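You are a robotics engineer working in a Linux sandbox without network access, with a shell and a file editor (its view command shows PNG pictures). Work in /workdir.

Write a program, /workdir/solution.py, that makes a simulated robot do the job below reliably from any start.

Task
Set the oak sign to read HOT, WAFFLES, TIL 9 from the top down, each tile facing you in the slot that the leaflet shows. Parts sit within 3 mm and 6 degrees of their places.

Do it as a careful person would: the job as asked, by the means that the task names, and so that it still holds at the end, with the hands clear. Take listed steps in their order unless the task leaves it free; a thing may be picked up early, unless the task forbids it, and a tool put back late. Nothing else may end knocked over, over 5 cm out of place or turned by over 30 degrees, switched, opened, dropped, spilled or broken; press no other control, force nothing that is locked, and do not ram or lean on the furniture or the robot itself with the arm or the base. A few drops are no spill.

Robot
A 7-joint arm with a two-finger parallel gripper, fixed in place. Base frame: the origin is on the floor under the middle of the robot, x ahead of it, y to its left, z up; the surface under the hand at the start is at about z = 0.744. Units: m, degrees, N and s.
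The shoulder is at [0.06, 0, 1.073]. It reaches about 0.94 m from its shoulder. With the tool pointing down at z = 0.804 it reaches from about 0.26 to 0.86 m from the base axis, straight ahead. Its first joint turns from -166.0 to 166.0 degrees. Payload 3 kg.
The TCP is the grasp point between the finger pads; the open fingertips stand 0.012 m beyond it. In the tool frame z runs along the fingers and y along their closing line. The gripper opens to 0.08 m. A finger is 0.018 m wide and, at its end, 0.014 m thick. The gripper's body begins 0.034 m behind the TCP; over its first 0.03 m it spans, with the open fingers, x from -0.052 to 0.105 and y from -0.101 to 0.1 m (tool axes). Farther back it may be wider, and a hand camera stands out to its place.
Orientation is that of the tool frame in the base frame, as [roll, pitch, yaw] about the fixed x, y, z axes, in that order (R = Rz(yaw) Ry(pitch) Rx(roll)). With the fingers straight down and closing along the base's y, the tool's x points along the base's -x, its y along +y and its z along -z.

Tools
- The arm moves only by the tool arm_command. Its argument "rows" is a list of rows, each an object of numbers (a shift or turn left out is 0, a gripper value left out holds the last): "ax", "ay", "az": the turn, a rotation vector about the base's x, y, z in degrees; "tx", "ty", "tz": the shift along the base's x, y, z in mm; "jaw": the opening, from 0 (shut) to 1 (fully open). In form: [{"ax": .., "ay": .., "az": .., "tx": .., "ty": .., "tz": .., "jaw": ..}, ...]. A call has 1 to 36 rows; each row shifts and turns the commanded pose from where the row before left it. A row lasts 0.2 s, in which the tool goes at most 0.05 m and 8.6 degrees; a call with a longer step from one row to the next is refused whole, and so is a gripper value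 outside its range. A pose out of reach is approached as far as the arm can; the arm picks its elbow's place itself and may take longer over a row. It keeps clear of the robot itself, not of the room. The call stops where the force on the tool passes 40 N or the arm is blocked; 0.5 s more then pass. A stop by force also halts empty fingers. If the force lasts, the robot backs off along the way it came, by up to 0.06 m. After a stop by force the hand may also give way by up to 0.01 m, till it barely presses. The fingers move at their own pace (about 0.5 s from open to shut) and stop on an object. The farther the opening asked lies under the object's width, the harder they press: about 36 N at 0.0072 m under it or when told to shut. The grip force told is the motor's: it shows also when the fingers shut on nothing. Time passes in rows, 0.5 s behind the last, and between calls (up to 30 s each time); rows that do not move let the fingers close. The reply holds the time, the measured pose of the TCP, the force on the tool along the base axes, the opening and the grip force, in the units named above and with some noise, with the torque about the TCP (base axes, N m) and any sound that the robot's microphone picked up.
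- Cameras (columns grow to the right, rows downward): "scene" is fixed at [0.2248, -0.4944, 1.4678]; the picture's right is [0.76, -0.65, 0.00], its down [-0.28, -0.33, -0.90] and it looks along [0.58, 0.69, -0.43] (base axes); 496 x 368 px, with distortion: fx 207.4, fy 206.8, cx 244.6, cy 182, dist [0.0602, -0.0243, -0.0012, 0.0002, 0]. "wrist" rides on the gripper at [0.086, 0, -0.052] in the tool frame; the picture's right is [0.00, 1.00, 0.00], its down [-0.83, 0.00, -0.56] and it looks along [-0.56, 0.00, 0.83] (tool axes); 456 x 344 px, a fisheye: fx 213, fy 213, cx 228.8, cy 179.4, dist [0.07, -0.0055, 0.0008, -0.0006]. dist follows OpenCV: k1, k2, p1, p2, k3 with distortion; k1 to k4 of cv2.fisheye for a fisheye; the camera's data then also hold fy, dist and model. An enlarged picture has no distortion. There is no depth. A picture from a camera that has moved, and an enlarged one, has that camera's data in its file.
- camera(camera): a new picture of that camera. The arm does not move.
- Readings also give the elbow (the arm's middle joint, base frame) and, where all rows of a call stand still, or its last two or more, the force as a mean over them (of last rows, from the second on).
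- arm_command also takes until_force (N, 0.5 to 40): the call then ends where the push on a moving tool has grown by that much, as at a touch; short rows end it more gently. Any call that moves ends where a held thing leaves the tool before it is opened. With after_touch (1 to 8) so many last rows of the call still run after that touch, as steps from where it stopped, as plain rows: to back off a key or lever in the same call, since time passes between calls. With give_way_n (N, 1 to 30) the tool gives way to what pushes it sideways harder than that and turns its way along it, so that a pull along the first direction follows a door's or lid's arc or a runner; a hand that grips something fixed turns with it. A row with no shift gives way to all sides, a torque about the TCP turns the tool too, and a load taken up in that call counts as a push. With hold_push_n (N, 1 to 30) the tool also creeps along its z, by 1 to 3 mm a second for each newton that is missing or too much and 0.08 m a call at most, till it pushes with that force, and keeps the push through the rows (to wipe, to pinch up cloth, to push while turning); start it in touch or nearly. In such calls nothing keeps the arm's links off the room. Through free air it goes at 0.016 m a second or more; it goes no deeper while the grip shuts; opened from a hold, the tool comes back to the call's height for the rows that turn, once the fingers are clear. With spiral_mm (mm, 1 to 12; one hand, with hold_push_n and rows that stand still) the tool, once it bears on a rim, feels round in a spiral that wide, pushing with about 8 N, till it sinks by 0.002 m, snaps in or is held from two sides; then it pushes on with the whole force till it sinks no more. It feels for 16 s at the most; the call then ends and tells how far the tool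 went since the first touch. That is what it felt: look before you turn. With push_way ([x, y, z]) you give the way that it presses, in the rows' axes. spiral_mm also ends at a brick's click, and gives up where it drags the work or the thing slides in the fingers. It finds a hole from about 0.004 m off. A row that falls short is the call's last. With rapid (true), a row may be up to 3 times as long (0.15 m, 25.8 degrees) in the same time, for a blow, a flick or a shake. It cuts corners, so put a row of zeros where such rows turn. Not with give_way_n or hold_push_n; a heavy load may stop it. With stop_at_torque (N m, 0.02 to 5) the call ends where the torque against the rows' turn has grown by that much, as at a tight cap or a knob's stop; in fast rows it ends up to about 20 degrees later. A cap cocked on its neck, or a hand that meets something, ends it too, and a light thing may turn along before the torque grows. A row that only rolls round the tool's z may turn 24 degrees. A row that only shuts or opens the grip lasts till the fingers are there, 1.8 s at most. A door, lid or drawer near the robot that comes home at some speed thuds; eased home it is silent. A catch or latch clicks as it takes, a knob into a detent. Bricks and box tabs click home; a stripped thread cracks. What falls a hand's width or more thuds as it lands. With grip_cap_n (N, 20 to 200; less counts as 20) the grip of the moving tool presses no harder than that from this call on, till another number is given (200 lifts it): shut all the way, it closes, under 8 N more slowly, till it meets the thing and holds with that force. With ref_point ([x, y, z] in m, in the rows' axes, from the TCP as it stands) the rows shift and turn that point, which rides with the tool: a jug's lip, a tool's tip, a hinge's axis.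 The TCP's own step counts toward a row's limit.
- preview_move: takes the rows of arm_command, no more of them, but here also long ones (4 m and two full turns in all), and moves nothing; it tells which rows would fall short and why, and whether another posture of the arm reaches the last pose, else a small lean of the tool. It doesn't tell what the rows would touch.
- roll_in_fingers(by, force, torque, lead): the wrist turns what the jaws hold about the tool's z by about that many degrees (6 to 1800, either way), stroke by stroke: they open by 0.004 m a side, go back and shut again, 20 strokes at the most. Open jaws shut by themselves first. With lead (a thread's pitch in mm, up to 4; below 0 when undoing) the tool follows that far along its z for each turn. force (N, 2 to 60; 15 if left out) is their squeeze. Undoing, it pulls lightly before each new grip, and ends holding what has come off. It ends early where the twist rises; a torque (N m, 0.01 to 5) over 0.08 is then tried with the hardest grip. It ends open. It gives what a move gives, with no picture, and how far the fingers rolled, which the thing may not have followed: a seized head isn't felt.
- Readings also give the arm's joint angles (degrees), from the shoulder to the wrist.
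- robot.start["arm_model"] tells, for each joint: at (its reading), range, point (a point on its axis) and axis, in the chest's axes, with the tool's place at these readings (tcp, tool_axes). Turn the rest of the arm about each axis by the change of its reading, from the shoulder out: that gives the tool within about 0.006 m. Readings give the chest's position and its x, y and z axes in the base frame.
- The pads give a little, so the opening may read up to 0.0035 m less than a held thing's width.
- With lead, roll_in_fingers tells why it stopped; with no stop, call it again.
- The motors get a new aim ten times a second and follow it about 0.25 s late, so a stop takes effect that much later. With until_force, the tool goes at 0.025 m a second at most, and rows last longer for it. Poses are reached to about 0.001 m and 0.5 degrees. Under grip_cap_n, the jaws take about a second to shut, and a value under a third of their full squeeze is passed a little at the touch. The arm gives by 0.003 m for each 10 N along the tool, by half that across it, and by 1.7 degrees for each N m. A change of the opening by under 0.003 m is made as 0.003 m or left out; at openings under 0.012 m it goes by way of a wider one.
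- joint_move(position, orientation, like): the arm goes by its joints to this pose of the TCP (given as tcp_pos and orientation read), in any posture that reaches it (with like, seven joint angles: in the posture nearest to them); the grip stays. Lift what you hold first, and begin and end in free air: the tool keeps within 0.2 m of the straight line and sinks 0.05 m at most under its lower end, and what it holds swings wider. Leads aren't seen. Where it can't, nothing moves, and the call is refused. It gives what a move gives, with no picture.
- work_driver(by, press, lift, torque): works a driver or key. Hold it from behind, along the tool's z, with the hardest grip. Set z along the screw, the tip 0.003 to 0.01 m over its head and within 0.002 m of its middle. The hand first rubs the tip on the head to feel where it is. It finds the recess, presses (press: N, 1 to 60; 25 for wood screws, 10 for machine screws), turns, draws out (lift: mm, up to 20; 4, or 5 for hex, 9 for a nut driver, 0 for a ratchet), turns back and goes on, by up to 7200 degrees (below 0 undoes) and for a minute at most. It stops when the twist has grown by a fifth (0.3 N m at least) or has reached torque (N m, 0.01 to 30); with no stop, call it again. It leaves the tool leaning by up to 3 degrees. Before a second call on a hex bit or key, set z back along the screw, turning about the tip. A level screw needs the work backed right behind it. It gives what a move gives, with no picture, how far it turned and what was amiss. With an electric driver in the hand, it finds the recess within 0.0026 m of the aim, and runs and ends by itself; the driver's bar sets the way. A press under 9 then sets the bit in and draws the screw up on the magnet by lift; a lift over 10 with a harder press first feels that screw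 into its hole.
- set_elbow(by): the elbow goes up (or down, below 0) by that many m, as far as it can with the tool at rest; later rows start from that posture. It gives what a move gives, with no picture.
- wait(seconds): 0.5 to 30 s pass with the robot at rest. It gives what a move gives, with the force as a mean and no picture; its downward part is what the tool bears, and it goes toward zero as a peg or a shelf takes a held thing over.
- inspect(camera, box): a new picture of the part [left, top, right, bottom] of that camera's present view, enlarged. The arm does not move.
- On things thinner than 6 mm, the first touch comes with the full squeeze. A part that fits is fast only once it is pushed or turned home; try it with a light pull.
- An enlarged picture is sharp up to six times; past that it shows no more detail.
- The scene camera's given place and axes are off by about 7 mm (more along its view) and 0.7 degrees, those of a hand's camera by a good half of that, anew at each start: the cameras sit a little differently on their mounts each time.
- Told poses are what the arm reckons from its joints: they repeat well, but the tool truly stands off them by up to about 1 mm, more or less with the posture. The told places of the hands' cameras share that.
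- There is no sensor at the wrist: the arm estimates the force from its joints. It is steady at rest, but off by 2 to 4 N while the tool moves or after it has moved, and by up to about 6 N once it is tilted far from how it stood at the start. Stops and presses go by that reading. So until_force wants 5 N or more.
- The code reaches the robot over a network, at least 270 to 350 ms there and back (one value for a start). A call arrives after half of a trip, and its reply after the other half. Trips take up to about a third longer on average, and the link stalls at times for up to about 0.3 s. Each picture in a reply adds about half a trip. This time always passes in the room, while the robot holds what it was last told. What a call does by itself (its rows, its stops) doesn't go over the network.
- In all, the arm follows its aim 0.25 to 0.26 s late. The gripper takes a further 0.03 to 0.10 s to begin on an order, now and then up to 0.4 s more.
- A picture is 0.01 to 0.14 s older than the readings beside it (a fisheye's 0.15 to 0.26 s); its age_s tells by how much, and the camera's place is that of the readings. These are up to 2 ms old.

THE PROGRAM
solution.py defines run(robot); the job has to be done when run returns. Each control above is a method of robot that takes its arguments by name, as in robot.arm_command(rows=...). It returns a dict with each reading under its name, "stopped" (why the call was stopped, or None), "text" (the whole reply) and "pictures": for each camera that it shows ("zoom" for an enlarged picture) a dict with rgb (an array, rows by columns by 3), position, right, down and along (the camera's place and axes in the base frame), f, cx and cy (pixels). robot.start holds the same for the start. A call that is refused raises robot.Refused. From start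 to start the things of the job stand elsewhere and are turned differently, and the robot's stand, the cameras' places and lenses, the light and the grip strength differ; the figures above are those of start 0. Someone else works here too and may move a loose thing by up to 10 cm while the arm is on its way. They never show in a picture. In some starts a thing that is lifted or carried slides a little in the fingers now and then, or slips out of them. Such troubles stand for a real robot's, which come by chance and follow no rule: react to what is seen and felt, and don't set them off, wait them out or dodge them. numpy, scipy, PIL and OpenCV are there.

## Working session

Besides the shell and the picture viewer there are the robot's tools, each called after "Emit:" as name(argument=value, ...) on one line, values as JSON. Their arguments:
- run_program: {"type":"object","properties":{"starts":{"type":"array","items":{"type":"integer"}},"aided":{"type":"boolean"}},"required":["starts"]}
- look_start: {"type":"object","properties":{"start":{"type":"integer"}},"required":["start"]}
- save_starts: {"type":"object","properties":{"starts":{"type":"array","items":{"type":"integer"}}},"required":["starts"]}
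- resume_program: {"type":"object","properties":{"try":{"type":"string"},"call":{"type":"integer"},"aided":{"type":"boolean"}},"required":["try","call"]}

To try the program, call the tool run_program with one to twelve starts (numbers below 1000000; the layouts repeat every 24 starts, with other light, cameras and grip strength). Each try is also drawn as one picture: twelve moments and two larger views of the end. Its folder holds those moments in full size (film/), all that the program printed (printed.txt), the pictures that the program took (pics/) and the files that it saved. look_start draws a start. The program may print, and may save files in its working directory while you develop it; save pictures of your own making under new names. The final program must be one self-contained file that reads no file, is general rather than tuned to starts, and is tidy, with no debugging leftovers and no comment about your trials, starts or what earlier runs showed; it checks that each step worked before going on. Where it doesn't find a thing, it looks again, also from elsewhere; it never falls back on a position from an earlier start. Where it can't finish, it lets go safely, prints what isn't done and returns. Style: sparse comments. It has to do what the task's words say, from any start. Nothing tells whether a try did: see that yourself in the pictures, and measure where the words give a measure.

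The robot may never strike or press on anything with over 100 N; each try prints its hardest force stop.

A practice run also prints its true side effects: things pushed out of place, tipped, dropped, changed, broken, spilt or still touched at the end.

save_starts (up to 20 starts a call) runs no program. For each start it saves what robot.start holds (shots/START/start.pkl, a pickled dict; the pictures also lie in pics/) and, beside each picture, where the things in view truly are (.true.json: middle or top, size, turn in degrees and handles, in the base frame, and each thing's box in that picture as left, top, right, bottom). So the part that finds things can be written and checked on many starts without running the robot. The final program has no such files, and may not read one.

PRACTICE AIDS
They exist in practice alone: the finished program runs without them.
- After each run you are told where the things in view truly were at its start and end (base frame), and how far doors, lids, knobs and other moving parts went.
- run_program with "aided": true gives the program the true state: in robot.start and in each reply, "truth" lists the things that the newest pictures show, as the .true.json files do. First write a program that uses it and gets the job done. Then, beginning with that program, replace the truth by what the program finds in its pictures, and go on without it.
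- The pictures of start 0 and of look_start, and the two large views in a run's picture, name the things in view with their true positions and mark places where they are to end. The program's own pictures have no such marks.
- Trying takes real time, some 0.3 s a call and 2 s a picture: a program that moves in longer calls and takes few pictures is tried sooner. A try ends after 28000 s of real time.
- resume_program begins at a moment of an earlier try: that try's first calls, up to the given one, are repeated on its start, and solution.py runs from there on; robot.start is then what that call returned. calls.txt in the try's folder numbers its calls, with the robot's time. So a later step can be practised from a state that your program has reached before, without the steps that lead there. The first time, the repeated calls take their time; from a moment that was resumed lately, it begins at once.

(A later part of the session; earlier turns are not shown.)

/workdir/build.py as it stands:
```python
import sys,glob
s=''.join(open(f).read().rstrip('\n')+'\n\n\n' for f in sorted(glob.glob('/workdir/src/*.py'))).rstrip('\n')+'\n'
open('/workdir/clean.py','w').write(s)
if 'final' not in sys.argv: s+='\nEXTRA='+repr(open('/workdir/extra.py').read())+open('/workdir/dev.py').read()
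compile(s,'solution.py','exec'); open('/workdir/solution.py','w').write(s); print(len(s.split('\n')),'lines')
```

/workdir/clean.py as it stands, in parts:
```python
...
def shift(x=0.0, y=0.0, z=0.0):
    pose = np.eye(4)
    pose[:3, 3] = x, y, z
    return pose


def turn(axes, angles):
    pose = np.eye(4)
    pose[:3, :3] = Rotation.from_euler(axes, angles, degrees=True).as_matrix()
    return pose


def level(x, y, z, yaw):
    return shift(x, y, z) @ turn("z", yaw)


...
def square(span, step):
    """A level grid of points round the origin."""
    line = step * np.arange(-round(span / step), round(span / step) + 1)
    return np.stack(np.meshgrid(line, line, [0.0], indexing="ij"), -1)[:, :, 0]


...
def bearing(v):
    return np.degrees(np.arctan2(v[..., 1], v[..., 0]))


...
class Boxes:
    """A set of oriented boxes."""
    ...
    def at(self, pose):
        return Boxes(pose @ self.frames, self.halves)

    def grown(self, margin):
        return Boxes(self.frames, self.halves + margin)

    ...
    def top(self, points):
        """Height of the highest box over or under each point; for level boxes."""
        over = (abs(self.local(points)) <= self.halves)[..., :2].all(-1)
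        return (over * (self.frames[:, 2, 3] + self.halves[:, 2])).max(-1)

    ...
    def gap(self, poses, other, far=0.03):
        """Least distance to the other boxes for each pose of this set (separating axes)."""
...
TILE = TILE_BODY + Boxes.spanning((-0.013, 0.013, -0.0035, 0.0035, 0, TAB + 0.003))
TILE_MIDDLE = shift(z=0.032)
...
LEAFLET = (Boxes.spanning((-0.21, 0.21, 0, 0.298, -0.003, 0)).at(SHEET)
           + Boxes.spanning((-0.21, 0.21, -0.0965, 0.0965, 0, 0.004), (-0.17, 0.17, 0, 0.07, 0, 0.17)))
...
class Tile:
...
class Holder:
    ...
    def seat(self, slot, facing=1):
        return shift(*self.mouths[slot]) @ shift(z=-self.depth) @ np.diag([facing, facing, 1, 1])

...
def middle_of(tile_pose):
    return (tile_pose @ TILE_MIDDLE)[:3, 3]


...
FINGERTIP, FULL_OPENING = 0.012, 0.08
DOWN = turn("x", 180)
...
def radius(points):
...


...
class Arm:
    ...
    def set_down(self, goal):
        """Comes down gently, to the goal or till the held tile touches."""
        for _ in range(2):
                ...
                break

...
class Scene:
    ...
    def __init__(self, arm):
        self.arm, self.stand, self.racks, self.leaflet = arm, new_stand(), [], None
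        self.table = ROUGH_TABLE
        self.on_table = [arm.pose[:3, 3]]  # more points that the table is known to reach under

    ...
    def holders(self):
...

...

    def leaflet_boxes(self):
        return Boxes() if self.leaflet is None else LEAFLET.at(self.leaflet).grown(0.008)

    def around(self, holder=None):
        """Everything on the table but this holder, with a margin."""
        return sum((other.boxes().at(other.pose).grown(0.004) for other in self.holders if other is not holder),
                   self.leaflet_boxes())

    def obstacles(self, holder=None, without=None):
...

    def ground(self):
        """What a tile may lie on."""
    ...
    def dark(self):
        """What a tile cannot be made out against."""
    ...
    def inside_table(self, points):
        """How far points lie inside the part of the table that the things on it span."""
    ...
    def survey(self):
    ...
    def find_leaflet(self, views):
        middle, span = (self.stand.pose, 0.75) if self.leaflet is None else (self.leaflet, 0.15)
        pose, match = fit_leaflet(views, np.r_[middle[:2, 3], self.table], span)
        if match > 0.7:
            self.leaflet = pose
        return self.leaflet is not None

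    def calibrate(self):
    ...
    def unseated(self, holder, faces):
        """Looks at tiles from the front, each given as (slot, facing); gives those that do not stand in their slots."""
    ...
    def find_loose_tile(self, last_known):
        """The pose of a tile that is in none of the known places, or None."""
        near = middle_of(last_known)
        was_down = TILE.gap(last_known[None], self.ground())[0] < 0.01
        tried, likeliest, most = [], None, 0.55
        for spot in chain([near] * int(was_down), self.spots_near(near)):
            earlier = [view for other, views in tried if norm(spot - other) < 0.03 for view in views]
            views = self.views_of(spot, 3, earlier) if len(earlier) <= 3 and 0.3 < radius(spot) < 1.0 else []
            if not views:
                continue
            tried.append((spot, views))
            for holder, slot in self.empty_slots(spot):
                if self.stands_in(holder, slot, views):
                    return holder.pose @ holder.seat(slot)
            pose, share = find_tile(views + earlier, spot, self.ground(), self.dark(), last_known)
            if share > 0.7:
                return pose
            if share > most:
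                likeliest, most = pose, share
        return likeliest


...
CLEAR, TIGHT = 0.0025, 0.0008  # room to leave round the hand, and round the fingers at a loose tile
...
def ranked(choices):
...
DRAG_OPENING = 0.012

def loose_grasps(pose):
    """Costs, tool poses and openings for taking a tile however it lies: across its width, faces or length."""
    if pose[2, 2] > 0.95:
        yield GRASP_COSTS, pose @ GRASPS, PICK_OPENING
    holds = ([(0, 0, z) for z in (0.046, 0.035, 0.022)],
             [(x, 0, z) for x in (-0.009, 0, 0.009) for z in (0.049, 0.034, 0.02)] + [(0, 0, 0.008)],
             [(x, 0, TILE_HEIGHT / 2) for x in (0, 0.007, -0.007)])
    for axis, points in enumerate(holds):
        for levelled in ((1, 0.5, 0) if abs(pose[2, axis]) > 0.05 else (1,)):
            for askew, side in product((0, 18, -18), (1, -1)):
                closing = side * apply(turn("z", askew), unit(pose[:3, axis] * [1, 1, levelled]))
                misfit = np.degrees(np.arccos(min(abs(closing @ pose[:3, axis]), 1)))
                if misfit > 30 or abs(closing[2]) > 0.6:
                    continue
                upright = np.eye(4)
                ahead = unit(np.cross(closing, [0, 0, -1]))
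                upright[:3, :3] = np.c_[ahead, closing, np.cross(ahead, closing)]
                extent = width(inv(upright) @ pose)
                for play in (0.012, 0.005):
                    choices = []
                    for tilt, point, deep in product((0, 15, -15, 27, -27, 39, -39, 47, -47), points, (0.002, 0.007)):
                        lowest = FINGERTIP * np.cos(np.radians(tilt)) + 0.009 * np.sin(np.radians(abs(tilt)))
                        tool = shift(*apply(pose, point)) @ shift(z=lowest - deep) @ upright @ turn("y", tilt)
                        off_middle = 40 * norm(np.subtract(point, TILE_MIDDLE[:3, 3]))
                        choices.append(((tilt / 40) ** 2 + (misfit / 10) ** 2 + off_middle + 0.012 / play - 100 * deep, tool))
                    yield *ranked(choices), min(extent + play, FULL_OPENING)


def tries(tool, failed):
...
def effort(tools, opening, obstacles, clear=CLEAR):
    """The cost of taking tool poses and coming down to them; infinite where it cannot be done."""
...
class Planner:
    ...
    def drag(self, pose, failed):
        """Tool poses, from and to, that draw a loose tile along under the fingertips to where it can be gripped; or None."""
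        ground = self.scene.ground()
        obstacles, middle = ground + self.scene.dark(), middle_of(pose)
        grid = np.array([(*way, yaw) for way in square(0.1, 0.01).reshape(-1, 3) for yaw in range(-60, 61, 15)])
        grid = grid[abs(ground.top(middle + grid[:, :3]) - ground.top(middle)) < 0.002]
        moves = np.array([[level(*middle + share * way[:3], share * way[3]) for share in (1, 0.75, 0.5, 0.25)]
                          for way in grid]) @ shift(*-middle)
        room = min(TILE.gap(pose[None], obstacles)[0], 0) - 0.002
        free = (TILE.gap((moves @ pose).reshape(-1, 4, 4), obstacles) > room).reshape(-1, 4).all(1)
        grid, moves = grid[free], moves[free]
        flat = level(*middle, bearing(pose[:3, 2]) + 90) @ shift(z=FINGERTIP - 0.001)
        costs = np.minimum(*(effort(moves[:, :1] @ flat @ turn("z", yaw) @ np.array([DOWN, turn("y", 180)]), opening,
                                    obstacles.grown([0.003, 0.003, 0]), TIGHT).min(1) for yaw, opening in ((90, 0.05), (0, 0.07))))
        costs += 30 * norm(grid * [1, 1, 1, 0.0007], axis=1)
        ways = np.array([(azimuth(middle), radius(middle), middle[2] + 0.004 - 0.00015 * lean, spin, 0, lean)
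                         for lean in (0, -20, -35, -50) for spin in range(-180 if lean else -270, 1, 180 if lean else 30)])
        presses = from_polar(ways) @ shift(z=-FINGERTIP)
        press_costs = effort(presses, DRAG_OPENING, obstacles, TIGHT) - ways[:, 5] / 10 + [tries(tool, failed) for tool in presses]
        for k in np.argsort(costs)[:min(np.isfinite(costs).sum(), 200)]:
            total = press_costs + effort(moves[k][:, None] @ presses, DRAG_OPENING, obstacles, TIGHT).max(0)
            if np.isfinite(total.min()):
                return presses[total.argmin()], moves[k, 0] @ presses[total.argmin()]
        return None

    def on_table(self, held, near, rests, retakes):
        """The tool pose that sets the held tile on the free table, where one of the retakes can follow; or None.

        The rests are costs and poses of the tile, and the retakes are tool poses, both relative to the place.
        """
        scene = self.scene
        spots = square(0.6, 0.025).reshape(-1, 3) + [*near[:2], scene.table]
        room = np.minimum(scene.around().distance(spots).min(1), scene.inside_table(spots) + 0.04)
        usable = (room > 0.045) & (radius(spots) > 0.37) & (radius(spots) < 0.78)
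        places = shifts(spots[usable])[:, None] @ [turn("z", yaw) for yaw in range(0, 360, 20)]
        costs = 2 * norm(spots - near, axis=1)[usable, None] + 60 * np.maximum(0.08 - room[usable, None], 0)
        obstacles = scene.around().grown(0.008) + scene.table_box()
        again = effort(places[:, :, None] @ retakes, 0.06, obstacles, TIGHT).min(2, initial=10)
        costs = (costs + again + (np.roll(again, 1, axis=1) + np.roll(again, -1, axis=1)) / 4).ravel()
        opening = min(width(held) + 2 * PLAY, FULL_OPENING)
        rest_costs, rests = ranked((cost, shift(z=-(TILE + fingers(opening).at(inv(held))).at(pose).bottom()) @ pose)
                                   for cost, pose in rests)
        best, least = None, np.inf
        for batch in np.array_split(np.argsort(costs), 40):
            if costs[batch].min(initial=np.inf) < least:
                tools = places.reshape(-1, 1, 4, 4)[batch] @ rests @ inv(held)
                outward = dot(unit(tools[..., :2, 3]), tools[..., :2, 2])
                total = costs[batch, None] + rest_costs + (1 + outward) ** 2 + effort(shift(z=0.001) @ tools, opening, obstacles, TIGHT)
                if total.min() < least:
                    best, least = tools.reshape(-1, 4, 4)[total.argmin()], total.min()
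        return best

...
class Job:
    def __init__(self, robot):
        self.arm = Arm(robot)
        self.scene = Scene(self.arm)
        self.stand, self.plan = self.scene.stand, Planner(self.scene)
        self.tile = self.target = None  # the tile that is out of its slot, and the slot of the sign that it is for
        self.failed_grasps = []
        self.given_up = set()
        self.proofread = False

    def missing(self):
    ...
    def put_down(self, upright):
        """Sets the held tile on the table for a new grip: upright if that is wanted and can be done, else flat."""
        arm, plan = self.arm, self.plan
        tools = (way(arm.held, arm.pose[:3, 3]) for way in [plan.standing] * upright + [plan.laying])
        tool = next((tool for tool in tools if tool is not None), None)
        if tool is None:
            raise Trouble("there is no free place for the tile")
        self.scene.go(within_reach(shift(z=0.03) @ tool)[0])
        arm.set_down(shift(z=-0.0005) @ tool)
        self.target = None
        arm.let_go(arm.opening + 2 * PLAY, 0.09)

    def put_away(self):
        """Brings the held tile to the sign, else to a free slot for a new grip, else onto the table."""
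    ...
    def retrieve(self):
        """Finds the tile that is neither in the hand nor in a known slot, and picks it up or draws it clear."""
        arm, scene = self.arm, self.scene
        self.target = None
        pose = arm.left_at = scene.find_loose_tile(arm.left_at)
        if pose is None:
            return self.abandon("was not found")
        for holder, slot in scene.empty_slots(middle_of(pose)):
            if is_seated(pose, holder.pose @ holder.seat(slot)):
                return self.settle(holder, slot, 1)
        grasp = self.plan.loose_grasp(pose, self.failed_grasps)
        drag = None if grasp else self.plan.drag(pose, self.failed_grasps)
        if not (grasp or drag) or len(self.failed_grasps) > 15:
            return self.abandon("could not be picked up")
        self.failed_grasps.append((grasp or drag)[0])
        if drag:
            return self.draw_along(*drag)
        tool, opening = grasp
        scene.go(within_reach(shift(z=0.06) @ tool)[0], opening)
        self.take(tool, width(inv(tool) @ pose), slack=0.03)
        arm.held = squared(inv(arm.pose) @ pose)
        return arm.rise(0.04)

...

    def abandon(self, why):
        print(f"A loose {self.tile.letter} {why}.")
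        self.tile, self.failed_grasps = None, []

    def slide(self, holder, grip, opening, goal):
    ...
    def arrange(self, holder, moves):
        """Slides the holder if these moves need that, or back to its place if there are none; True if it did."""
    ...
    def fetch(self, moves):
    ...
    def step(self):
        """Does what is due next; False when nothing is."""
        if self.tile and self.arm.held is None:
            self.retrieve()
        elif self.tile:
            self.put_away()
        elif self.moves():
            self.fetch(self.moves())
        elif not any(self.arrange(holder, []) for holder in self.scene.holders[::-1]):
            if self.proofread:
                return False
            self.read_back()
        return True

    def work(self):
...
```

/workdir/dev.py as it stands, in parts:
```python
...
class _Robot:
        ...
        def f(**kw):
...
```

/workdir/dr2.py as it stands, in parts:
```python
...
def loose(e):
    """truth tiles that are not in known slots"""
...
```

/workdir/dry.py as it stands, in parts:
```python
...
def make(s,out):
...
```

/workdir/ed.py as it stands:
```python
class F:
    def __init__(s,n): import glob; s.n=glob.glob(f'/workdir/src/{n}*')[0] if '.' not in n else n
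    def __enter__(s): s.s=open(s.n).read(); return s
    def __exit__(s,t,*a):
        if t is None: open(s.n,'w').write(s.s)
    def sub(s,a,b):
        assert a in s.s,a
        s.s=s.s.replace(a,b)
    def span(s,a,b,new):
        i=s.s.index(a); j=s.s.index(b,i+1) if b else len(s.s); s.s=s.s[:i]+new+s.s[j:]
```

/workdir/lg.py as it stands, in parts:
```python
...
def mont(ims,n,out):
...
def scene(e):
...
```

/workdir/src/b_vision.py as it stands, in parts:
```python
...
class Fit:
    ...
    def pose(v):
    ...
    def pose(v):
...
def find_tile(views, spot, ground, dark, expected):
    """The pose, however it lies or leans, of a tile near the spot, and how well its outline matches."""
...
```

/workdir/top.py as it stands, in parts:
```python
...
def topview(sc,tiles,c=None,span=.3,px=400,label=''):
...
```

```bash
cd /workdir && cat dr2.py; for r in 11 16 17 18 19; do python dr2.py $r 2>&1 | cut -c1-200 | grep -v " T " ; done; du -sh runs
```

```text
from lg import *
import sys,re
def loose(e):
    """truth tiles that are not in known slots"""
    sc=scene(e); known=[middle_of(h.pose@h.seat(k)) for h in sc.holders for k in h.tiles]
    return [t for t in e[3].get('truth') or [] if t['name'].endswith('tile') and min(norm(np.array(t['centre'])-k) for k in known)>.012]
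if __name__=='__main__':
  for run in map(int,sys.argv[1:]):
    for d in sorted(glob.glob(f'runs/{run:03d}_start*')):
        s=int(d.split('start')[1]); L=load(run,s); ns=sorted(L); txt=open(d+'/out.txt').read(); old=[]
        for n in ns:
            e=L[n]; r=e[3]
            if 'width' in r and e[4]['held'] is not None and r['width']<.003 and e[1]=='arm_command':
                art='T' if f'[{n-2}] TROUBLE TESTDROP' in txt else 'N'; sc=scene(e); p=np.array(r['tcp_pos']); got=None
                for m in range(n+1,n+40):
                    if m not in L or L[m][4]['held'] is not None: break
                    c=[t for t in loose(L[m]) if all(norm(np.array(t['centre'])-o)>.01 for o in old)]
                    if c: got=c[0]; break
                o=f'{s} {n} {art} h={(p[2]-sc.table)*1e3:.0f}'
                if got:
                    c=np.array(got['centre']); old.append(c); h=min(sc.holders,key=lambda h:h.body.at(h.pose).distance(c).min())
                    o+=f" {got['name'][7:-5]} went {norm((c-p)[:2])*1e3:.0f} r={radius(c):.2f} tilt {got['tilt']} {h.name} {np.round(apply(inv(h.pose),c)*1000).astype(int)} yaw {wrap(got['yaw']-bearing(h.pose[:3,0])):.0f} leaf {np.round(apply(inv(sc.leaflet),c)*1000).astype(int)[:2]}"
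                print(o)
        del L
13 42 N h=87
13 44 N h=194
13 47 N h=160
13 48 N h=144
33 81 N h=223 w went 105 r=0.84 tilt 90 rack [156  16   5] yaw -84 leaf [  -1 -341]
73 146 N h=187 e went 63 r=0.79 tilt 90 rack [ 58 -53  22] yaw 84 leaf [-610 -270]
0 74 N h=96 o went 1 r=0.58 tilt 0 rack [-56  70  36] yaw -0 leaf [  81 -213]
1 184 N h=201 f went 73 r=0.72 tilt 90 rack [-49 -71  22] yaw 151 leaf [-509 -224]
18 245 N h=146 s went 25 r=0.82 tilt 90 stand [ 129 -112    3] yaw -15 leaf [-412 -262]
18 444 N h=95 i went 0 r=0.64 tilt 0 rack [56  1 35] yaw -0 leaf [-429  -25]
30 163 N h=56 o went 11 r=0.77 tilt 90 rack [161  -7   3] yaw -126 leaf [  13 -198]
30 550 N h=231 l went 10 r=0.76 tilt 0 rack [  0 -70  35] yaw 1 leaf [-630 -203]
30 668 N h=56 l went 318 r=0.70 tilt 0 stand [  0 -62  38] yaw 0 leaf [-287 -209]
30 810 N h=156 o went 197 r=0.75 tilt 90 rack [176  54   3] yaw 27 leaf [  20 -182]
30 829 N h=57 o went 3 r=0.77 tilt 90 rack [193  41   3] yaw 7 leaf [  35 -196]
30 971 N h=57 nine went 133 r=0.75 tilt 90 rack [49  1 37] yaw 30 leaf [-110 -230]
46 45 N h=87 t went 1 r=0.71 tilt 0 rack [-57   0  36] yaw -1 leaf [  86 -334]
46 172 N h=161 l went 59 r=0.73 tilt 90 stand [  48 -120    4] yaw -105 leaf [-194 -397]
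0 353 N h=155 i went 38 r=0.80 tilt 90 rack [ 46 -31  22] yaw -24 leaf [-397 -409]
0 528 N h=96 nine went 0 r=0.73 tilt 0 rack [  0 -70  36] yaw -0 leaf [ 102 -364]
1 296 N h=246 t went 46 r=0.57 tilt 90 stand [ 74 133  20] yaw 51 leaf [ -75 -290]
5.9G	runs
```

```bash
cd /workdir && cat dry.py dry2.py dryall.sh top.py
```

```text
from lg import *
import sys,os,truth
def tp(s):
    T=truth.load(s); z=T[0]['foot_top_z'][0]; g=lambda t:level(*t['centre'][:2],z,t['yaw'])
    lf=[g(t) for t in T if 'leaflet' in t['name']]
    return g(T[0]),[g([t for t in T if t['name']=='letter h tile'][0]),g([t for t in T if t['name']=='letter t tile'][1])],lf[0] if lf else None
KN={1:(10,1),25:(11,25),9:(10,9),57:(11,81),13:(11,13)}
ALL=[0,1,25,2,3,4,5,101,30,79,31,8,9,33,57,10,11,12,13,38,39,16,41,18,19,20,21,46,23]
def layout(s):
    S,R,L=tp(s)
    if s in KN: L=list(load(*KN[s]).values())[-1][4]['leaflet'].copy(); L[2,3]=S[2,3]
    if s==31: a=tp(79); L=S@inv(a[0])@a[2]
    if s==5: L=level(*(S[:2,3]+.4*unit(S[:2,3])),S[2,3],bearing(S[:3,3])-90)
    if L is None: L=level(*(S[:2,3]+.45*unit(S[:2,3]@turn('z',50)[:2,:2])),S[2,3],0)
    return S,R,L
class Fake:
    Refused=Exception
    def __init__(s,k): s.start=truth.start(k); s.pose=shift(*s.start['tcp_pos'])@turn('xyz',s.start['orientation']); s.w=.08; s.t=0; s.expect=.007
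    def arm_command(s,rows,**k):
        for r in rows:
            v=np.array([r.get(q,0) for q in ROW_KEYS]); assert norm(v[:3])<=50 and norm(v[3:])<=8.6
            s.pose=s.pose.copy(); s.pose[:3,3]+=v[:3]/1000; s.pose[:3,:3]=Rotation.from_rotvec(v[3:],degrees=True).as_matrix()@s.pose[:3,:3]
            if 'jaw' in r: s.w=r['jaw']*.08 or s.expect
        s.t+=.2*len(rows)+.9
        return dict(tcp_pos=s.pose[:3,3],orientation=Rotation.from_matrix(s.pose[:3,:3]).as_euler('xyz',degrees=True),width=s.w,ft_force=[0,0,0],stopped=None,elbow=Posture(s.pose[None]).elbow[0])
def make(s,out):
    S,R,L=layout(s); rb=Fake(s); J=Job(rb); sc=J.scene; sc.table=S[2,3]; sc.stand.pose=sc.stand.home=S; sc.leaflet=L
    for p,l in zip(R,('AEFFHILLM','OPSTTW69')):
        r=new_rack(); r.pose=r.home=p; r.tiles={k:Tile(c) for k,c in enumerate(l)}; sc.racks.append(r)
    sc.survey=lambda:J.arm.rise(1.13-J.arm.aim[2,3]); sc.read_tiles=lambda *a:None; sc.check=lambda *a:True; sc.find_again=lambda h:None; J.check_grip=lambda knocked:True
    def seated(h,fs):
        k=fs[0][0]
        if not(h is sc.stand and k in WANTED): out.append(f'(park {h.name}{k})')
        return []
    sc.unseated=seated; J.arm.raise_elbow=lambda f:None
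    tk=J.take
    def take(tool,expected,*a,**k): rb.expect=expected; tk(tool,expected,*a,**k)
    J.take=take; pk=J.pick; sl=J.slide
    def pick(h,k,g,t): a=round(np.degrees(np.arcsin(g[0,2]))); out.append(WANTED[t]+(f'{a:+d}' if abs(a)>9 else '')); pk(h,k,g,t)
    def slide(h,g,o,goal,*a): out.append(f'[{"S12"[sc.holders.index(h)]}:{norm((goal-h.pose)[:2,3])*1000:.0f}/{difference(h.pose,goal)[1][2]:.0f}]'); sl(h,g,o,goal,*a)
    J.pick,J.slide=pick,slide
    return J
if __name__=='__main__':
  for s in list(map(int,sys.argv[1:])) or ALL:
    out=[]; J=make(s,out); t=time.time(); clean.print=lambda *a:out.append(a[0][:60]) if a[0][:60] not in out else None
    try: J.work()
    except Trouble as e: out.append(str(e))
    print(s,' '.join(out),'| missing',J.missing(),'off',[int(apart(h.pose,h.home)*1000) for h in J.scene.holders],f'{J.arm.robot.t:.0f}s cpu {time.time()-t:.0f}',flush=True)
from dry import *
class Done(Exception): pass
def trial(s,seed):
    rng=np.random.default_rng(seed); out=[]; J=make(s,out); sc=J.scene; clean.print=lambda *a:out.append(a[0][:50]) if a[0][:50] not in out else None
    sc.survey(); n=rng.integers(1,15); W={}
    while not(J.tile and len(J.missing())<=n):
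        if not J.step(): return
    for _ in range(999):
        p=J.arm.pose[:3,3]+rng.normal(0,.07,3); p[2]=sc.ground().top(p)+.0035; T=level(*p,rng.uniform(0,360))@turn('x',90)@inv(TILE_MIDDLE)
        if TILE.gap(T[None],sc.ground().grown(-.001)+sc.dark().grown(-.001))[0]>0: break
    W['p']=T; out.clear(); letter=J.tile.letter; J.arm.held=None; J.arm.rise(.1); sc.find_loose_tile=lambda near:W['p']
    out.append(f'r={radius(p):.2f} z={(p[2]-sc.table)*1e3:.0f}')
    lg=J.plan.loose_grasp
    def g(p,f):
        r=lg(p,f)
        if r: q=inv(p)@r[0]; out.append('xyz'[abs(q[:3,1]).argmax()]+f'{np.degrees(np.arcsin(-q[2,2])):.0f}')
        return r
    J.plan.loose_grasp=g; go=J.arm.let_go; tk=J.take
    def take(tool,e,*a,**k): tk(tool,min((.007,.0376,.059,.05),key=lambda w:abs(w-e)) if 'slack' not in k else width(squared(inv(tool)@W['p'])),*a,**k)
    def let(o,h):
        T=J.arm.pose@J.arm.held
        if T[2,2]>.99:
            W['p']=T
            if h>.07: pl=polar(J.arm.aim); out.append(f'UP(r{pl[1]:.2f} lean {pl[4]:.0f},{pl[5]:.0f})')
        else: T=T@TILE_MIDDLE; W['p']=level(*T[:2,3],sc.table+.0035,bearing(T[:3,2])+90)@turn('x',90)@inv(TILE_MIDDLE); out.append('FLAT')
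        go(o,h)
    def rd(h,f=None):
        for k,t in h.tiles.items():
            if t.letter=='?': h.tiles[k]=Tile(letter,int(rng.choice([1,-1])))
    da=J.draw_along
    def dra(a,b): out.append(f'drag{norm((b-a)[:2,3])*1e3:.0f}/{difference(a,b)[1][2]:.0f}/lean{polar(a)[5]:.0f}'); W['p']=b@inv(a)@W['p']; da(a,b)
    J.draw_along=dra; J.arm.let_go=let; sc.read_tiles=rd; J.take=take; t=time.time(); m=len(J.missing())
    for _ in range(30):
        try: J.step()
        except Trouble as e: clean.print(str(e))
        if len(J.missing())<m or 'loose' in out[-1]: break
    print(s,seed,'left',n,' '.join(out),f'cpu {time.time()-t:.0f}',flush=True)
if __name__=='__main__':
    k=int(sys.argv[1])
    for s in ALL:
        if s!=79: trial(s,1000*k+s)
OMP_NUM_THREADS=1 timeout 550 python dry.py 0 1 25 2 3 4 5 101 30 79 31 8 9 33 > d1.txt 2>&1 &
OMP_NUM_THREADS=1 timeout 550 python dry.py 57 10 11 12 13 38 39 16 41 18 19 20 21 46 23 > d2.txt 2>&1; wait; cat d1.txt d2.txt
from lg import *
def topview(sc,tiles,c=None,span=.3,px=400,label=''):
    c=middle_of(tiles[0]) if c is None else c
    im=np.full((px,px,3),255,np.uint8)
    def P(p): q=(np.asarray(p)[...,:2]-c[:2])/span*px/2; return np.int32(np.stack([px/2-q[...,1],px/2-q[...,0]],-1))
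    def bx(B,col):
        for f,h in zip(B.frames,B.halves):
            hull=cv2.convexHull(P(Boxes(f,h).corners())); cv2.fillPoly(im,[hull],col); cv2.polylines(im,[hull],True,(90,90,90))
    bx(sc.leaflet_boxes(),(170,200,255))
    for h in sc.holders: bx(Boxes(h.body.frames[::-1],h.body.halves[::-1]).at(h.pose),(230,200,140)); bx(h.tile_boxes().at(h.pose),(0,0,0))
    for T in tiles: bx(TILE.at(T),(255,0,0))
    for r in (.4,.6,.8): cv2.circle(im,tuple(P(SHOULDER).tolist()),int(r/span*px/2),(0,170,0))
    cv2.putText(im,label,(4,16),0,.5,(0,0,200)); cv2.rectangle(im,(0,0),(px-1,px-1),(0,0,0))
    return im
def flat(x,y,z,up): return level(x,y,z-.0035,bearing(np.array(up))-90)@LYING
```

```bash
cd /workdir && rm -rf runs/00* runs/012* runs/013* runs/014* runs/015* 2>/dev/null; ls runs | sed 's/_.*//' | uniq -c; export OMP_NUM_THREADS=1; (timeout 560 python dry2.py 1 > /tmp/e1.txt 2>&1 & timeout 560 python dry2.py 2 > /tmp/e2.txt 2>&1; wait); cat /tmp/e1.txt /tmp/e2.txt | cut -c1-190
```

```text
      2 010
     10 011
     10 016
      3 017
     12 018
     10 019
      4 020
      3 021
0 1000 left 3 r=0.71 z=23 x-47 FLAT x27 UP(r0.54 lean 33,54) y90 (park rack2) 9 cpu 2
1 1001 left 13 r=0.64 z=22 drag10/-15/lean-0 x0 FLAT x27 UP(r0.43 lean -49,40) y90 (park rack4) O cpu 3
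25 1025 left 11 r=0.79 z=22 x0 FLAT x27 UP(r0.47 lean -51,37) y90 (park rack4) E cpu 2
2 1002 left 9 r=0.51 z=3 z-0 FLAT x27 UP(r0.50 lean 63,5) y90 (park rack0) E cpu 2
3 1003 left 5 r=0.57 z=3 x27 UP(r0.46 lean 61,14) y90 (park rack2) F cpu 2
4 1004 left 11 r=0.79 z=22 x-14 FLAT x0 FLAT x27 UP(r0.46 lean -49,-40) y90 (park rack4) E cpu 3
5 1005 left 7 r=0.67 z=22 drag14/-15/lean-0 z-0 FLAT x27 UP(r0.42 lean 38,50) y90 (park rack8) L cpu 3
101 1101 left 4 r=0.66 z=22 z0 FLAT x27 UP(r0.41 lean 49,40) y90 (park rack2) T cpu 2
30 1030 left 6 r=0.62 z=3 x27 UP(r0.47 lean 49,-40) y82 (park rack1) E cpu 2
31 1031 left 13 r=0.72 z=3 z-0 FLAT x27 UP(r0.46 lean -43,46) y90 (park rack0) O cpu 3
8 1008 left 5 r=0.62 z=3 x27 UP(r0.53 lean -49,39) y90 (park rack2) S cpu 2
9 1009 left 11 r=0.83 z=3 A loose A could not be picked up. cpu 1
33 1033 left 9 r=0.68 z=3 z0 FLAT x27 UP(r0.44 lean 62,11) y90 (park rack4) W cpu 2
57 1057 left 12 r=0.38 z=22 x0 FLAT x27 UP(r0.51 lean 26,58) y90 (park rack8) T cpu 3
10 1010 left 10 r=0.76 z=22 z-0 FLAT x27 UP(r0.54 lean -61,16) y90 (park rack4) F cpu 2
11 1011 left 5 r=0.63 z=3 x27 UP(r0.51 lean 12,62) y90 (park rack2) E cpu 2
12 1012 left 11 r=0.91 z=3 A loose L could not be picked up. cpu 0
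13 1013 left 3 r=0.56 z=22 x0 FLAT x27 UP(r0.42 lean -58,25) y90 (park rack7) 9 cpu 3
38 1038 left 7 r=0.51 z=3 x15 UP(r0.44 lean 75,5) y90 (park rack1) E cpu 2
39 1039 left 8 r=0.63 z=3 x27 UP(r0.42 lean 47,-42) y90 (park rack4) F cpu 2
16 1016 left 9 r=0.71 z=3 A loose S could not be picked up. cpu 2
/workdir/dry2.py:16: RuntimeWarning: invalid value encountered in arcsin
  if r: q=inv(p)@r[0]; out.append('xyz'[abs(q[:3,1]).argmax()]+f'{np.degrees(np.arcsin(-q[2,2])):.0f}')
41 1041 left 13 r=0.73 z=3 z0 FLAT x27 UP(r0.48 lean 52,-36) ynan (park rack4) H cpu 2
18 1018 left 13 r=0.51 z=3 x15 UP(r0.52 lean 57,-49) y63 (park stand1) H cpu 2
19 1019 left 5 r=0.57 z=3 A loose S could not be picked up. cpu 2
20 1020 left 12 r=0.56 z=3 z-0 FLAT x27 UP(r0.57 lean -48,41) y90 (park rack4) O cpu 3
21 1021 left 3 r=0.74 z=22 x27 UP(r0.74 lean 63,-7) y90 (park rack2) I cpu 2
46 1046 left 1 r=0.64 z=3 x27 UP(r0.54 lean -24,58) ynan (park rack2) I cpu 2
23 1023 left 4 r=0.73 z=3 z-0 FLAT x27 UP(r0.45 lean 48,40) y90 (park rack2) 9 cpu 2
0 2000 left 4 r=0.80 z=3 x14 FLAT x27 UP(r0.47 lean 63,0) y90 (park rack2) I cpu 2
1 2001 left 1 r=0.40 z=3 z-0 FLAT x15 UP(r0.42 lean -75,-3) y90 (park rack7) 9 cpu 3
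25 2025 left 7 r=0.57 z=3 x15 UP(r0.51 lean -71,-24) y90 (park rack4) L cpu 2
2 2002 left 12 r=0.47 z=3 x47 UP(r0.50 lean 28,33) y90 (park rack4) O cpu 2
3 2003 left 12 r=0.66 z=22 z0 FLAT x27 UP(r0.44 lean 62,12) y90 (park rack4) O cpu 3
4 2004 left 10 r=0.77 z=3 z0 FLAT z-0 FLAT z-0 FLAT x14 UP(r0.46 lean -58,-48) y90 (park rack4) F cpu 3
5 2005 left 5 r=0.74 z=22 x27 UP(r0.44 lean 39,50) y90 (park rack8) W cpu 2
101 2101 left 6 r=0.56 z=3 A loose E could not be picked up. cpu 2
30 2030 left 1 r=0.76 z=22 z-0 FLAT x27 UP(r0.61 lean 58,-24) y90 (park rack1) I cpu 2
31 2031 left 9 r=0.83 z=3 x-15 FLAT x27 UP(r0.46 lean -43,46) y90 (park rack4) S+16 cpu 3
8 2008 left 10 r=0.60 z=3 x27 UP(r0.51 lean 52,-35) y90 (park rack4) F cpu 2
9 2009 left 13 r=0.78 z=3 x-27 FLAT x27 UP(r0.39 lean 27,57) y90 (park rack8) T cpu 3
33 2033 left 13 r=0.84 z=3 A loose T could not be picked up. cpu 1
/workdir/dry2.py:16: RuntimeWarning: invalid value encountered in arcsin
  if r: q=inv(p)@r[0]; out.append('xyz'[abs(q[:3,1]).argmax()]+f'{np.degrees(np.arcsin(-q[2,2])):.0f}')
57 2057 left 10 r=0.70 z=22 z0 FLAT x27 UP(r0.50 lean 26,57) ynan (park rack8) F cpu 3
10 2010 left 11 r=0.93 z=3 A loose L could not be picked up. cpu 0
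11 2011 left 10 r=0.84 z=3 A loose W could not be picked up. cpu 1
12 2012 left 13 r=0.80 z=3 x-15 FLAT x27 UP(r0.47 lean 59,22) y90 (park rack4) H cpu 2
13 2013 left 7 r=0.65 z=22 z0 FLAT x27 UP(r0.41 lean -57,27) y90 (park rack4) A cpu 3
38 2038 left 14 r=0.49 z=3 x27 UP(r0.44 lean 57,27) y90 (park rack4) H cpu 2
39 2039 left 13 r=0.62 z=22 drag76/-30/lean0 z-0 FLAT x27 UP(r0.42 lean 59,-23) y90 (park rack4) H cpu 3
16 2016 left 3 r=0.74 z=22 x27 UP(r0.59 lean 60,-20) y90 (park rack2) [2:62/27] T cpu 2
41 2041 left 8 r=0.87 z=3 x37 FLAT x27 UP(r0.48 lean 52,-36) y75 (park rack4) A cpu 2
18 2018 left 5 r=0.58 z=3 z-0 FLAT x27 UP(r0.48 lean 63,1) x51 UP(r0.65 lean -27,29) y90 (park rack4) F cpu 3
19 2019 left 5 r=0.61 z=22 z-0 FLAT x27 UP(r0.48 lean 61,16) y90 (park rack2) S cpu 2
20 2020 left 1 r=0.69 z=22 x27 UP(r0.59 lean 63,-4) y90 (park rack5) I cpu 2
21 2021 left 11 r=0.77 z=22 x0 FLAT x27 UP(r0.76 lean 59,-23) ynan (park rack4) F cpu 2
46 2046 left 4 r=0.71 z=22 x0 FLAT x27 UP(r0.56 lean -38,51) y90 (park rack2) L cpu 3
23 2023 left 7 r=0.64 z=22 A loose S could not be picked up. cpu 3
```

```bash
cd /workdir && cat > dry3.py <<'E'
from dry import *
from top import topview
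import copy
def setup(s,seed):
    rng=np.random.default_rng(seed); out=[]; J=make(s,out); sc=J.scene
    sc.survey(); n=rng.integers(1,15)
    while not(J.tile and len(J.missing())<=n):
        if not J.step(): return
    for _ in range(999):
        p=J.arm.pose[:3,3]+rng.normal(0,.07,3); p[2]=sc.ground().top(p)+.0035; T=level(*p,rng.uniform(0,360))@turn('x',90)@inv(TILE_MIDDLE)
        if TILE.gap(T[None],sc.ground().grown(-.001)+sc.dark().grown(-.001))[0]>0: break
    return J,T
if __name__=='__main__':
    ims=[]
    for seed in map(int,sys.argv[1:]):
        J,T=setup(seed%1000,seed); ims.append(topview(J.scene,[T],span=.33,px=330,label=f'{seed} r={radius(middle_of(T)):.2f}'))
    mont(ims,5,'a.png')
E
python dry3.py 1009 1012 1016 1019 2101 2033 2010 2011 2023
```

```text
(no output)
```

View /workdir/pics/a.png

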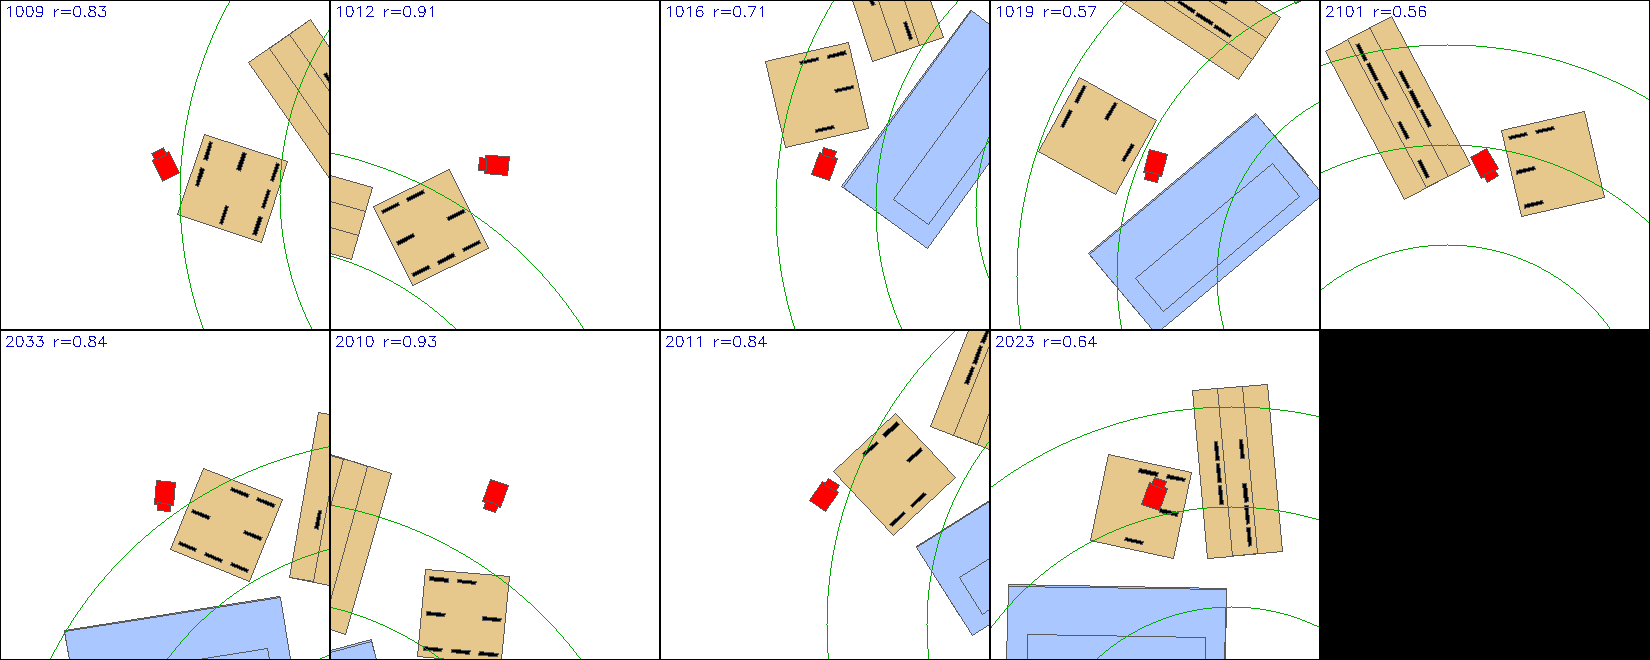

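```bash
cd /workdir && cp -r src src_bak22 && python - <<'E'
from ed import F
with F('e') as f:
    f.span("        grid = np.array([(*way, yaw) for way in square(0.1, 0.01)", "    def on_table", '''        ways = np.r_[square(0.03, 0.01).reshape(-1, 3), square(0.16, 0.02).reshape(-1, 3)]
        grid = np.array([(*way, yaw) for way in ways for yaw in range(-60, 61, 15)])
        grid = grid[abs(ground.top(middle + grid[:, :3]) - ground.top(middle)) < 0.002]
        moves = np.array([[level(*middle + share * way[:3], share * way[3]) for share in (1, 0.75, 0.5, 0.25)]
                          for way in grid]) @ shift(*-middle)
        room = min(TILE.gap(pose[None], obstacles)[0], 0) - 0.002
        free = (TILE.gap((moves @ pose).reshape(-1, 4, 4), obstacles) > room).reshape(-1, 4).all(1)
        free &= self.scene.inside_table(middle + grid[:, :3]) > min(self.scene.inside_table(middle), 0) - 0.02
        grid, moves = grid[free], moves[free]
        flat = level(*middle, bearing(pose[:3, 2]) + 90)
        costs = 30 * norm(grid * [1, 1, 1, 0.0007], axis=1) + np.min(
            [abs(tilt) / 20 + effort(moves[:, 0] @ flat @ shift(z=-0.001) @ turn("z", yaw) @ tipped(tilt),
                                     0.05 if yaw % 180 else 0.07, obstacles.grown([0.003, 0.003, 0]), TIGHT)
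             for yaw, tilt in product((0, 90, 180, 270), (0, 27, -27))], axis=0)
        press_costs, presses = ranked(
            (abs(tilt) / 15 + 100 * abs(along), flat @ shift(0, along, 0.004) @ turn("z", yaw) @ tipped(tilt))
            for along, yaw, tilt in product((0, 0.016, -0.016), range(0, 360, 15), (0, 15, -15, 27, -27, 39, -39, 50, -50)))
        press_costs = press_costs + effort(presses, DRAG_OPENING, obstacles, TIGHT)
        press_costs, presses = press_costs[np.isfinite(press_costs)], presses[np.isfinite(press_costs)]
        press_costs += [tries(tool, failed) for tool in presses]
        for k in np.argsort(costs)[:min(np.isfinite(costs).sum(), 300)]:
            total = press_costs + effort(moves[k][:, None] @ presses, DRAG_OPENING, obstacles, TIGHT).max(0)
            if np.isfinite(total).any():
                return presses[total.argmin()], moves[k, 0] @ presses[total.argmin()]
        return None

''')
    f.sub('''def loose_grasps(pose):''', '''def tipped(tilt):
    """The tool pose, tilted about its closing line, in which the fingertips' lower edge is at the origin."""
    return turn("y", tilt) @ shift(-0.009 * np.sign(tilt), 0, FINGERTIP) @ DOWN


def loose_grasps(pose):''')
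    f.sub("arm.set_down(shift(z=-0.0005)", "") if False else None
with F('d') as f:
    f.sub("""        self.on_table = [""", """        self.strays = []  # poses of loose tiles that are left for later
        self.on_table = [""")
    f.sub("""    def leaflet_boxes(self):
        return Boxes() if self.leaflet is None else LEAFLET.at(self.leaflet).grown(0.008)
""", """    def clutter(self):
        leaflet = Boxes() if self.leaflet is None else LEAFLET.at(self.leaflet).grown(0.008)
        return sum(map(TILE.at, self.strays), leaflet)
""")
    f.sub("self.leaflet_boxes()", "self.clutter()")
    f.sub("tried, likeliest, most = [], None, 0.55", "tried, likeliest, most = [], None, 0.5")
    f.sub("""        near = middle_of(last_known)
""", """        near = middle_of(last_known)
        self.strays = [pose for pose in self.strays if pose is not last_known]
""")
    f.sub("pose, share = find_tile(views + earlier", "pose, match = find_tile(views + earlier")
    f.sub("""            if share > 0.7:
                return pose
            if share > most:
                likeliest, most = pose, share""", """            if match > 0.7:
                return pose
            if match > most:
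                likeliest, most = pose, match""")
with F('f') as f:
    f.sub("arm.set_down(shift(z=-0.0005) @ tool)", "arm.set_down(shift(z=0.0005) @ tool)")
    f.sub("""        self.failed_grasps = []
        self.given_up""", """        self.failed_grasps = []
        self.postponed, self.second_tries = [], 4  # where tiles that are left for later were last known to be
        self.given_up""")
    f.sub("""        pose = arm.left_at = scene.find_loose_tile(arm.left_at)
        if pose is None:
            return self.abandon("was not found")
""", """        pose = scene.find_loose_tile(arm.left_at)
        if pose is None:
            return self.postpone("was not found")
        arm.left_at = pose
""")
    f.sub("""            return self.abandon("could not be picked up")""", """            scene.strays.append(pose)
            return self.postpone("cannot be picked up as things stand")""")
    f.sub("""    def abandon(self, why):
        print(f"A loose {self.tile.letter} {why}.")
        self.tile, self.failed_grasps = None, []
""", """    def postpone(self, why):
        print(f"A loose tile {why}.")
        self.postponed.append(self.arm.left_at)
        self.tile, self.failed_grasps = None, []

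    def come_back(self):
        self.second_tries -= 1
        self.tile, self.arm.left_at, self.given_up = Tile(), self.postponed.pop(0), set()
""")
    f.sub("""        elif not any(self.arrange""", """        elif self.missing() and self.postponed and self.second_tries:
            self.come_back()
        elif not any(self.arrange""")
with F('top.py') as f: f.sub("sc.leaflet_boxes()","sc.clutter()")
with F('dry2.py') as f:
    f.sub("sc.find_loose_tile=lambda near:W['p']","sc.find_loose_tile=lambda near:(sc.strays.clear(),W['p'])[1]")
    f.sub("np.arcsin(-q[2,2])","np.arcsin(np.clip(-q[2,2],-1,1))")
    f.sub("            W['p']=T\n","            if not sc.strays: W['p']=T\n")
    f.sub("range(30)","range(80)")
    f.sub("        try: J.step()\n","        try:\n            if not J.step(): break\n")
    f.sub("if len(J.missing())<m or 'loose' in out[-1]: break","if len(J.missing())<m and not any('loose' in o for o in out): break")
    f.sub("    print(s,seed,'left',n,' '.join(out)","    print(s,seed,'left',n,'FAIL' if sc.strays else '',' '.join(out)")
E
python build.py; export OMP_NUM_THREADS=1; (timeout 560 python dry2.py 1 > /tmp/e1.txt 2>&1 & timeout 560 python dry2.py 2 > /tmp/e2.txt 2>&1; wait); cat /tmp/e1.txt /tmp/e2.txt | grep -E "loose|drag|rror|File" | cut -c1-250;  cat /tmp/e1.txt /tmp/e2.txt | wc -l
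```

```text
2004 lines
1 1001 left 13  r=0.64 z=22 drag10/-15/lean-0 x0 FLAT x27 UP(r0.43 lean -49,40) y90 (park rack4) O cpu 3
5 1005 left 7  r=0.67 z=22 drag14/-15/lean0 z-0 FLAT x27 UP(r0.42 lean 38,50) y90 (park rack8) L cpu 3
9 1009 left 11  r=0.83 z=3 drag83/-30/lean-26 z-0 FLAT x27 UP(r0.39 lean 27,57) y90 (park rack8) E cpu 3
12 1012 left 11 FAIL r=0.91 z=3 A loose tile cannot be picked up as things stand. F L W A E S F 9 T I [2:55/-27] [S:51/19] cpu 8
16 1016 left 9  r=0.71 z=3 drag32/0/lean8 x0 FLAT x27 UP(r0.47 lean 63,7) x63 UP(r0.65 lean 22,16) y90 (park rack4) S+23 cpu 3
19 1019 left 5  r=0.57 z=3 drag10/0/lean-0 z0 FLAT x27 UP(r0.49 lean 61,16) y90 (park rack2) S cpu 4
101 2101 left 6 FAIL r=0.56 z=3 A loose tile cannot be picked up as things stand. F 9 T L I [2:101/-0] [S:106/-0] cpu 11
33 2033 left 13  r=0.84 z=3 A loose tile cannot be picked up as things stand. T O L F W A S E F L 9 I z0 FLAT x27 UP(r0.48 lean 50,39) y90 (park rack2) T [1:76/-0] [S:90/0] cpu 9
10 2010 left 11 FAIL r=0.93 z=3 A loose tile cannot be picked up as things stand. L W F A S+16 E F 9 T I cpu 7
11 2011 left 10  r=0.84 z=3 drag72/15/lean-34 x0 FLAT x27 UP(r0.48 lean 63,0) y90 (park rack4) F cpu 3
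39 2039 left 13  r=0.62 z=22 drag89/-30/lean0 x27 UP(r0.43 lean 47,-42) y90 (park rack4) H cpu 3
23 2023 left 7  r=0.64 z=22 drag20/15/lean8 x0 FLAT x27 UP(r0.43 lean 63,5) y90 (park rack0) S cpu 3
56
```

```bash
cd /workdir && python - <<'E'
from ed import F
with F('f') as f:
    f.sub("self.postponed, self.second_tries = [], 4  # where tiles that are left for later were last known to be", "self.postponed = []  # where the tiles that are left for later were last known to be\n        self.comebacks = 0")
    f.sub("""
    def come_back(self):
        self.second_tries -= 1
        self.tile, self.arm.left_at, self.given_up = Tile(), self.postponed.pop(0), set()
""", "")
    f.span("    def read_back(self):", "    def work(self)", '''    def come_back(self, limit):
        """Turns to a tile that was left for later; True if there is one."""
        due = self.missing() and self.postponed and self.comebacks < limit
        if due:
            self.comebacks += 1
            self.tile, self.arm.left_at, self.given_up = Tile(), self.postponed.pop(0), set()
        return due

    def put_back(self):
        return any(self.arrange(holder, []) for holder in self.scene.holders[::-1])

    def read_back(self):
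        """Goes over the whole sign; True if a tile does not stand right, which then counts as loose."""
        stand = self.stand
        wrong = self.scene.unseated(stand, [(slot, tile.facing) for slot, tile in stand.tiles.items()])
        if wrong:
            self.tile = stand.tiles.pop(wrong[0])
            self.arm.left_at = stand.pose @ stand.seat(wrong[0])
        return bool(wrong)

    def step(self):
        """Does what is due next; False when nothing is."""
        if self.tile and self.arm.held is None:
            self.retrieve()
        elif self.tile:
            self.put_away()
        elif self.moves():
            self.fetch(self.moves())
        else:
            return self.come_back(limit=2) or self.put_back() or self.come_back(limit=4) or self.read_back()
        return True

''')
    f.sub("        self.proofread = False\n", "")
    f.sub("self.failed_grasps, self.proofread = [], False", "self.failed_grasps = []")
E
grep -n proofread src/*; cp extra_drop.py extra.py; python build.py; python dry.py 0 30
```

```text
2006 lines
0 [1:120/0] H T O L F A E W F S L [1:121/-0] I 9 T | missing [] off [0, 0, 0] 381s cpu 11
30 [S:65/0] [2:117/0] T [1:75/0] H O L [2:30/-27] W F S A E F [2:30/0] 9 L T [1:76/-0] I [2:119/0] [S:67/0] | missing [] off [2, 0, 50] 453s cpu 17
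```

```bash
cd /workdir && python - <<'E'
from ed import F
with F('e') as f:
    f.sub("""        turns = np.array([turn("z", yaw) for yaw in range(-27, 28, 9 if heavy else 27)])
        goals = (moves[:, None] @ (holder.home if homeward else holder.pose) @ turns).reshape(-1, 4, 4)
""", """        start = level(*(holder.home if homeward else holder.pose)[:3, 3], bearing(holder.home[:3, 0]))
        turns = [turn("z", yaw) for yaw in (range(-27, 28, 9) if heavy else (-21, 0, 21))]
        goals = (moves[:, None] @ start @ turns).reshape(-1, 4, 4)
""")
E
python build.py; sh dryall.sh | cut -c1-220
```

```text
2007 lines
0 [1:120/0] H T O L F A E W F S L [1:121/0] I 9 T | missing [] off [0, 0, 0] 381s cpu 11
1 H O T A E F S F W L I L T 9 | missing [] off [0, 0, 0] 288s cpu 6
25 H O T A E F F L S W I L T 9 | missing [] off [0, 0, 0] 287s cpu 7
2 [1:128/0] H T O L F A E F W S L [1:129/0] I 9 T | missing [] off [0, 0, 0] 395s cpu 9
3 [S:54/0] [2:54/21] T H O L W F A S E F 9 T L I [2:55/-21] [S:56/0] | missing [] off [2, 0, 0] 365s cpu 12
4 [S:61/0] O [1:109/0] H T A E F F L S W L I T 9 [1:110/0] [S:64/0] | missing [] off [2, 0, 0] 349s cpu 11
5 [1:109/0] H O T A E F F S L W I L T 9 [1:110/-0] | missing [] off [0, 0, 0] 347s cpu 8
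101 [S:103/0] [2:101/0] T O H W S L F A E F 9 T L I [2:101/0] [S:106/-0] | missing [] off [2, 0, 0] 386s cpu 13
30 [S:65/0] [2:117/0] T [1:75/0] H O L W F S A E F [2:47/-21] 9 L T [1:76/-0] I [2:139/0] [S:67/0] | missing [] off [2, 0, 49] 417s cpu 18
79 The H or its slot is out of reach. O T The A or its slot is out of reach. The F or its slot is out of reach. The L or its slot is out of reach. The E or its slot is out of reach. S W I-23 9 T | missing [2, 8, 9, 10, 1
31 H O T A E F S+16 F W L I L T 9 | missing [] off [0, 0, 0] 310s cpu 7
8 [1:87/0] H T O L F A E F W S L [1:88/-0] I 9 T | missing [] off [0, 0, 0] 348s cpu 10
9 O H T A E F F S L W I L T 9 | missing [] off [0, 0, 0] 317s cpu 7
33 [S:87/0] [1:75/0] H T O L F W A S E F L 9 I T [1:76/-0] [S:90/0] | missing [] off [2, 0, 0] 418s cpu 12
57 [1:54/0] H O T A E F F L S W I L T 9 [1:55/-0] | missing [] off [0, 0, 0] 346s cpu 10
10 T H O L W F A S+16 E F 9 L T I | missing [] off [0, 0, 0] 404s cpu 6
11 [1:76/0] H [2:30/0] T O L W F S F A E L 9 [1:77/0] I T [2:31/-0] | missing [] off [0, 0, 0] 412s cpu 11
12 [S:49/-18] [2:30/-21] T H O L F W A E S F 9 L T I [2:30/21] [S:51/19] | missing [] off [2, 0, 0] 360s cpu 10
13 O T H S F E W A F L T I 9 L | missing [] off [0, 0, 0] 297s cpu 6
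38 [S:85/0] [1:81/0] H T O L F A W E F S L 9 [1:81/-0] I T [S:87/0] | missing [] off [2, 0, 0] 368s cpu 13
39 T H O W-16 L S F F E A 9 L T I | missing [] off [0, 0, 0] 356s cpu 6
16 [S:48/-27] [2:62/-21] T [1:47/0] H O L W S+23 F F E A 9 L [2:62/21] T [1:48/0] I [S:50/28] | missing [] off [2, 0, 0] 432s cpu 13
41 [S:65/0] [2:75/0] T [1:67/0] H O L F W A S E F 9 L T I [2:76/0] [1:68/0] [S:67/0] | missing [] off [2, 0, 0] 406s cpu 14
18 [S:24/-27] [2:76/0] T+16 [1:81/0] H O L F W A S+23 E F 9 L T I [2:77/0] [1:81/0] [S:25/28] | missing [] off [2, 0, 0] 432s cpu 12
19 [1:85/0] H [2:47/0] T O L F W-16 A E F S L 9 [1:86/0] I T [2:48/0] | missing [] off [0, 0, 0] 378s cpu 11
20 T H O L F W A S E F 9 L T I | missing [] off [0, 0, 0] 336s cpu 7
21 [1:90/0] H O T A F E L F S W L I T 9 [1:91/0] | missing [] off [0, 0, 0] 322s cpu 7
46 [S:80/-0] T H O-23 L W F S A E F 9 L T I [S:83/-0] | missing [] off [2, 0, 0] 486s cpu 12
23 [S:85/0] H T O L F W A S E F L 9 I T [S:87/-0] | missing [] off [2, 0, 0] 390s cpu 10
```

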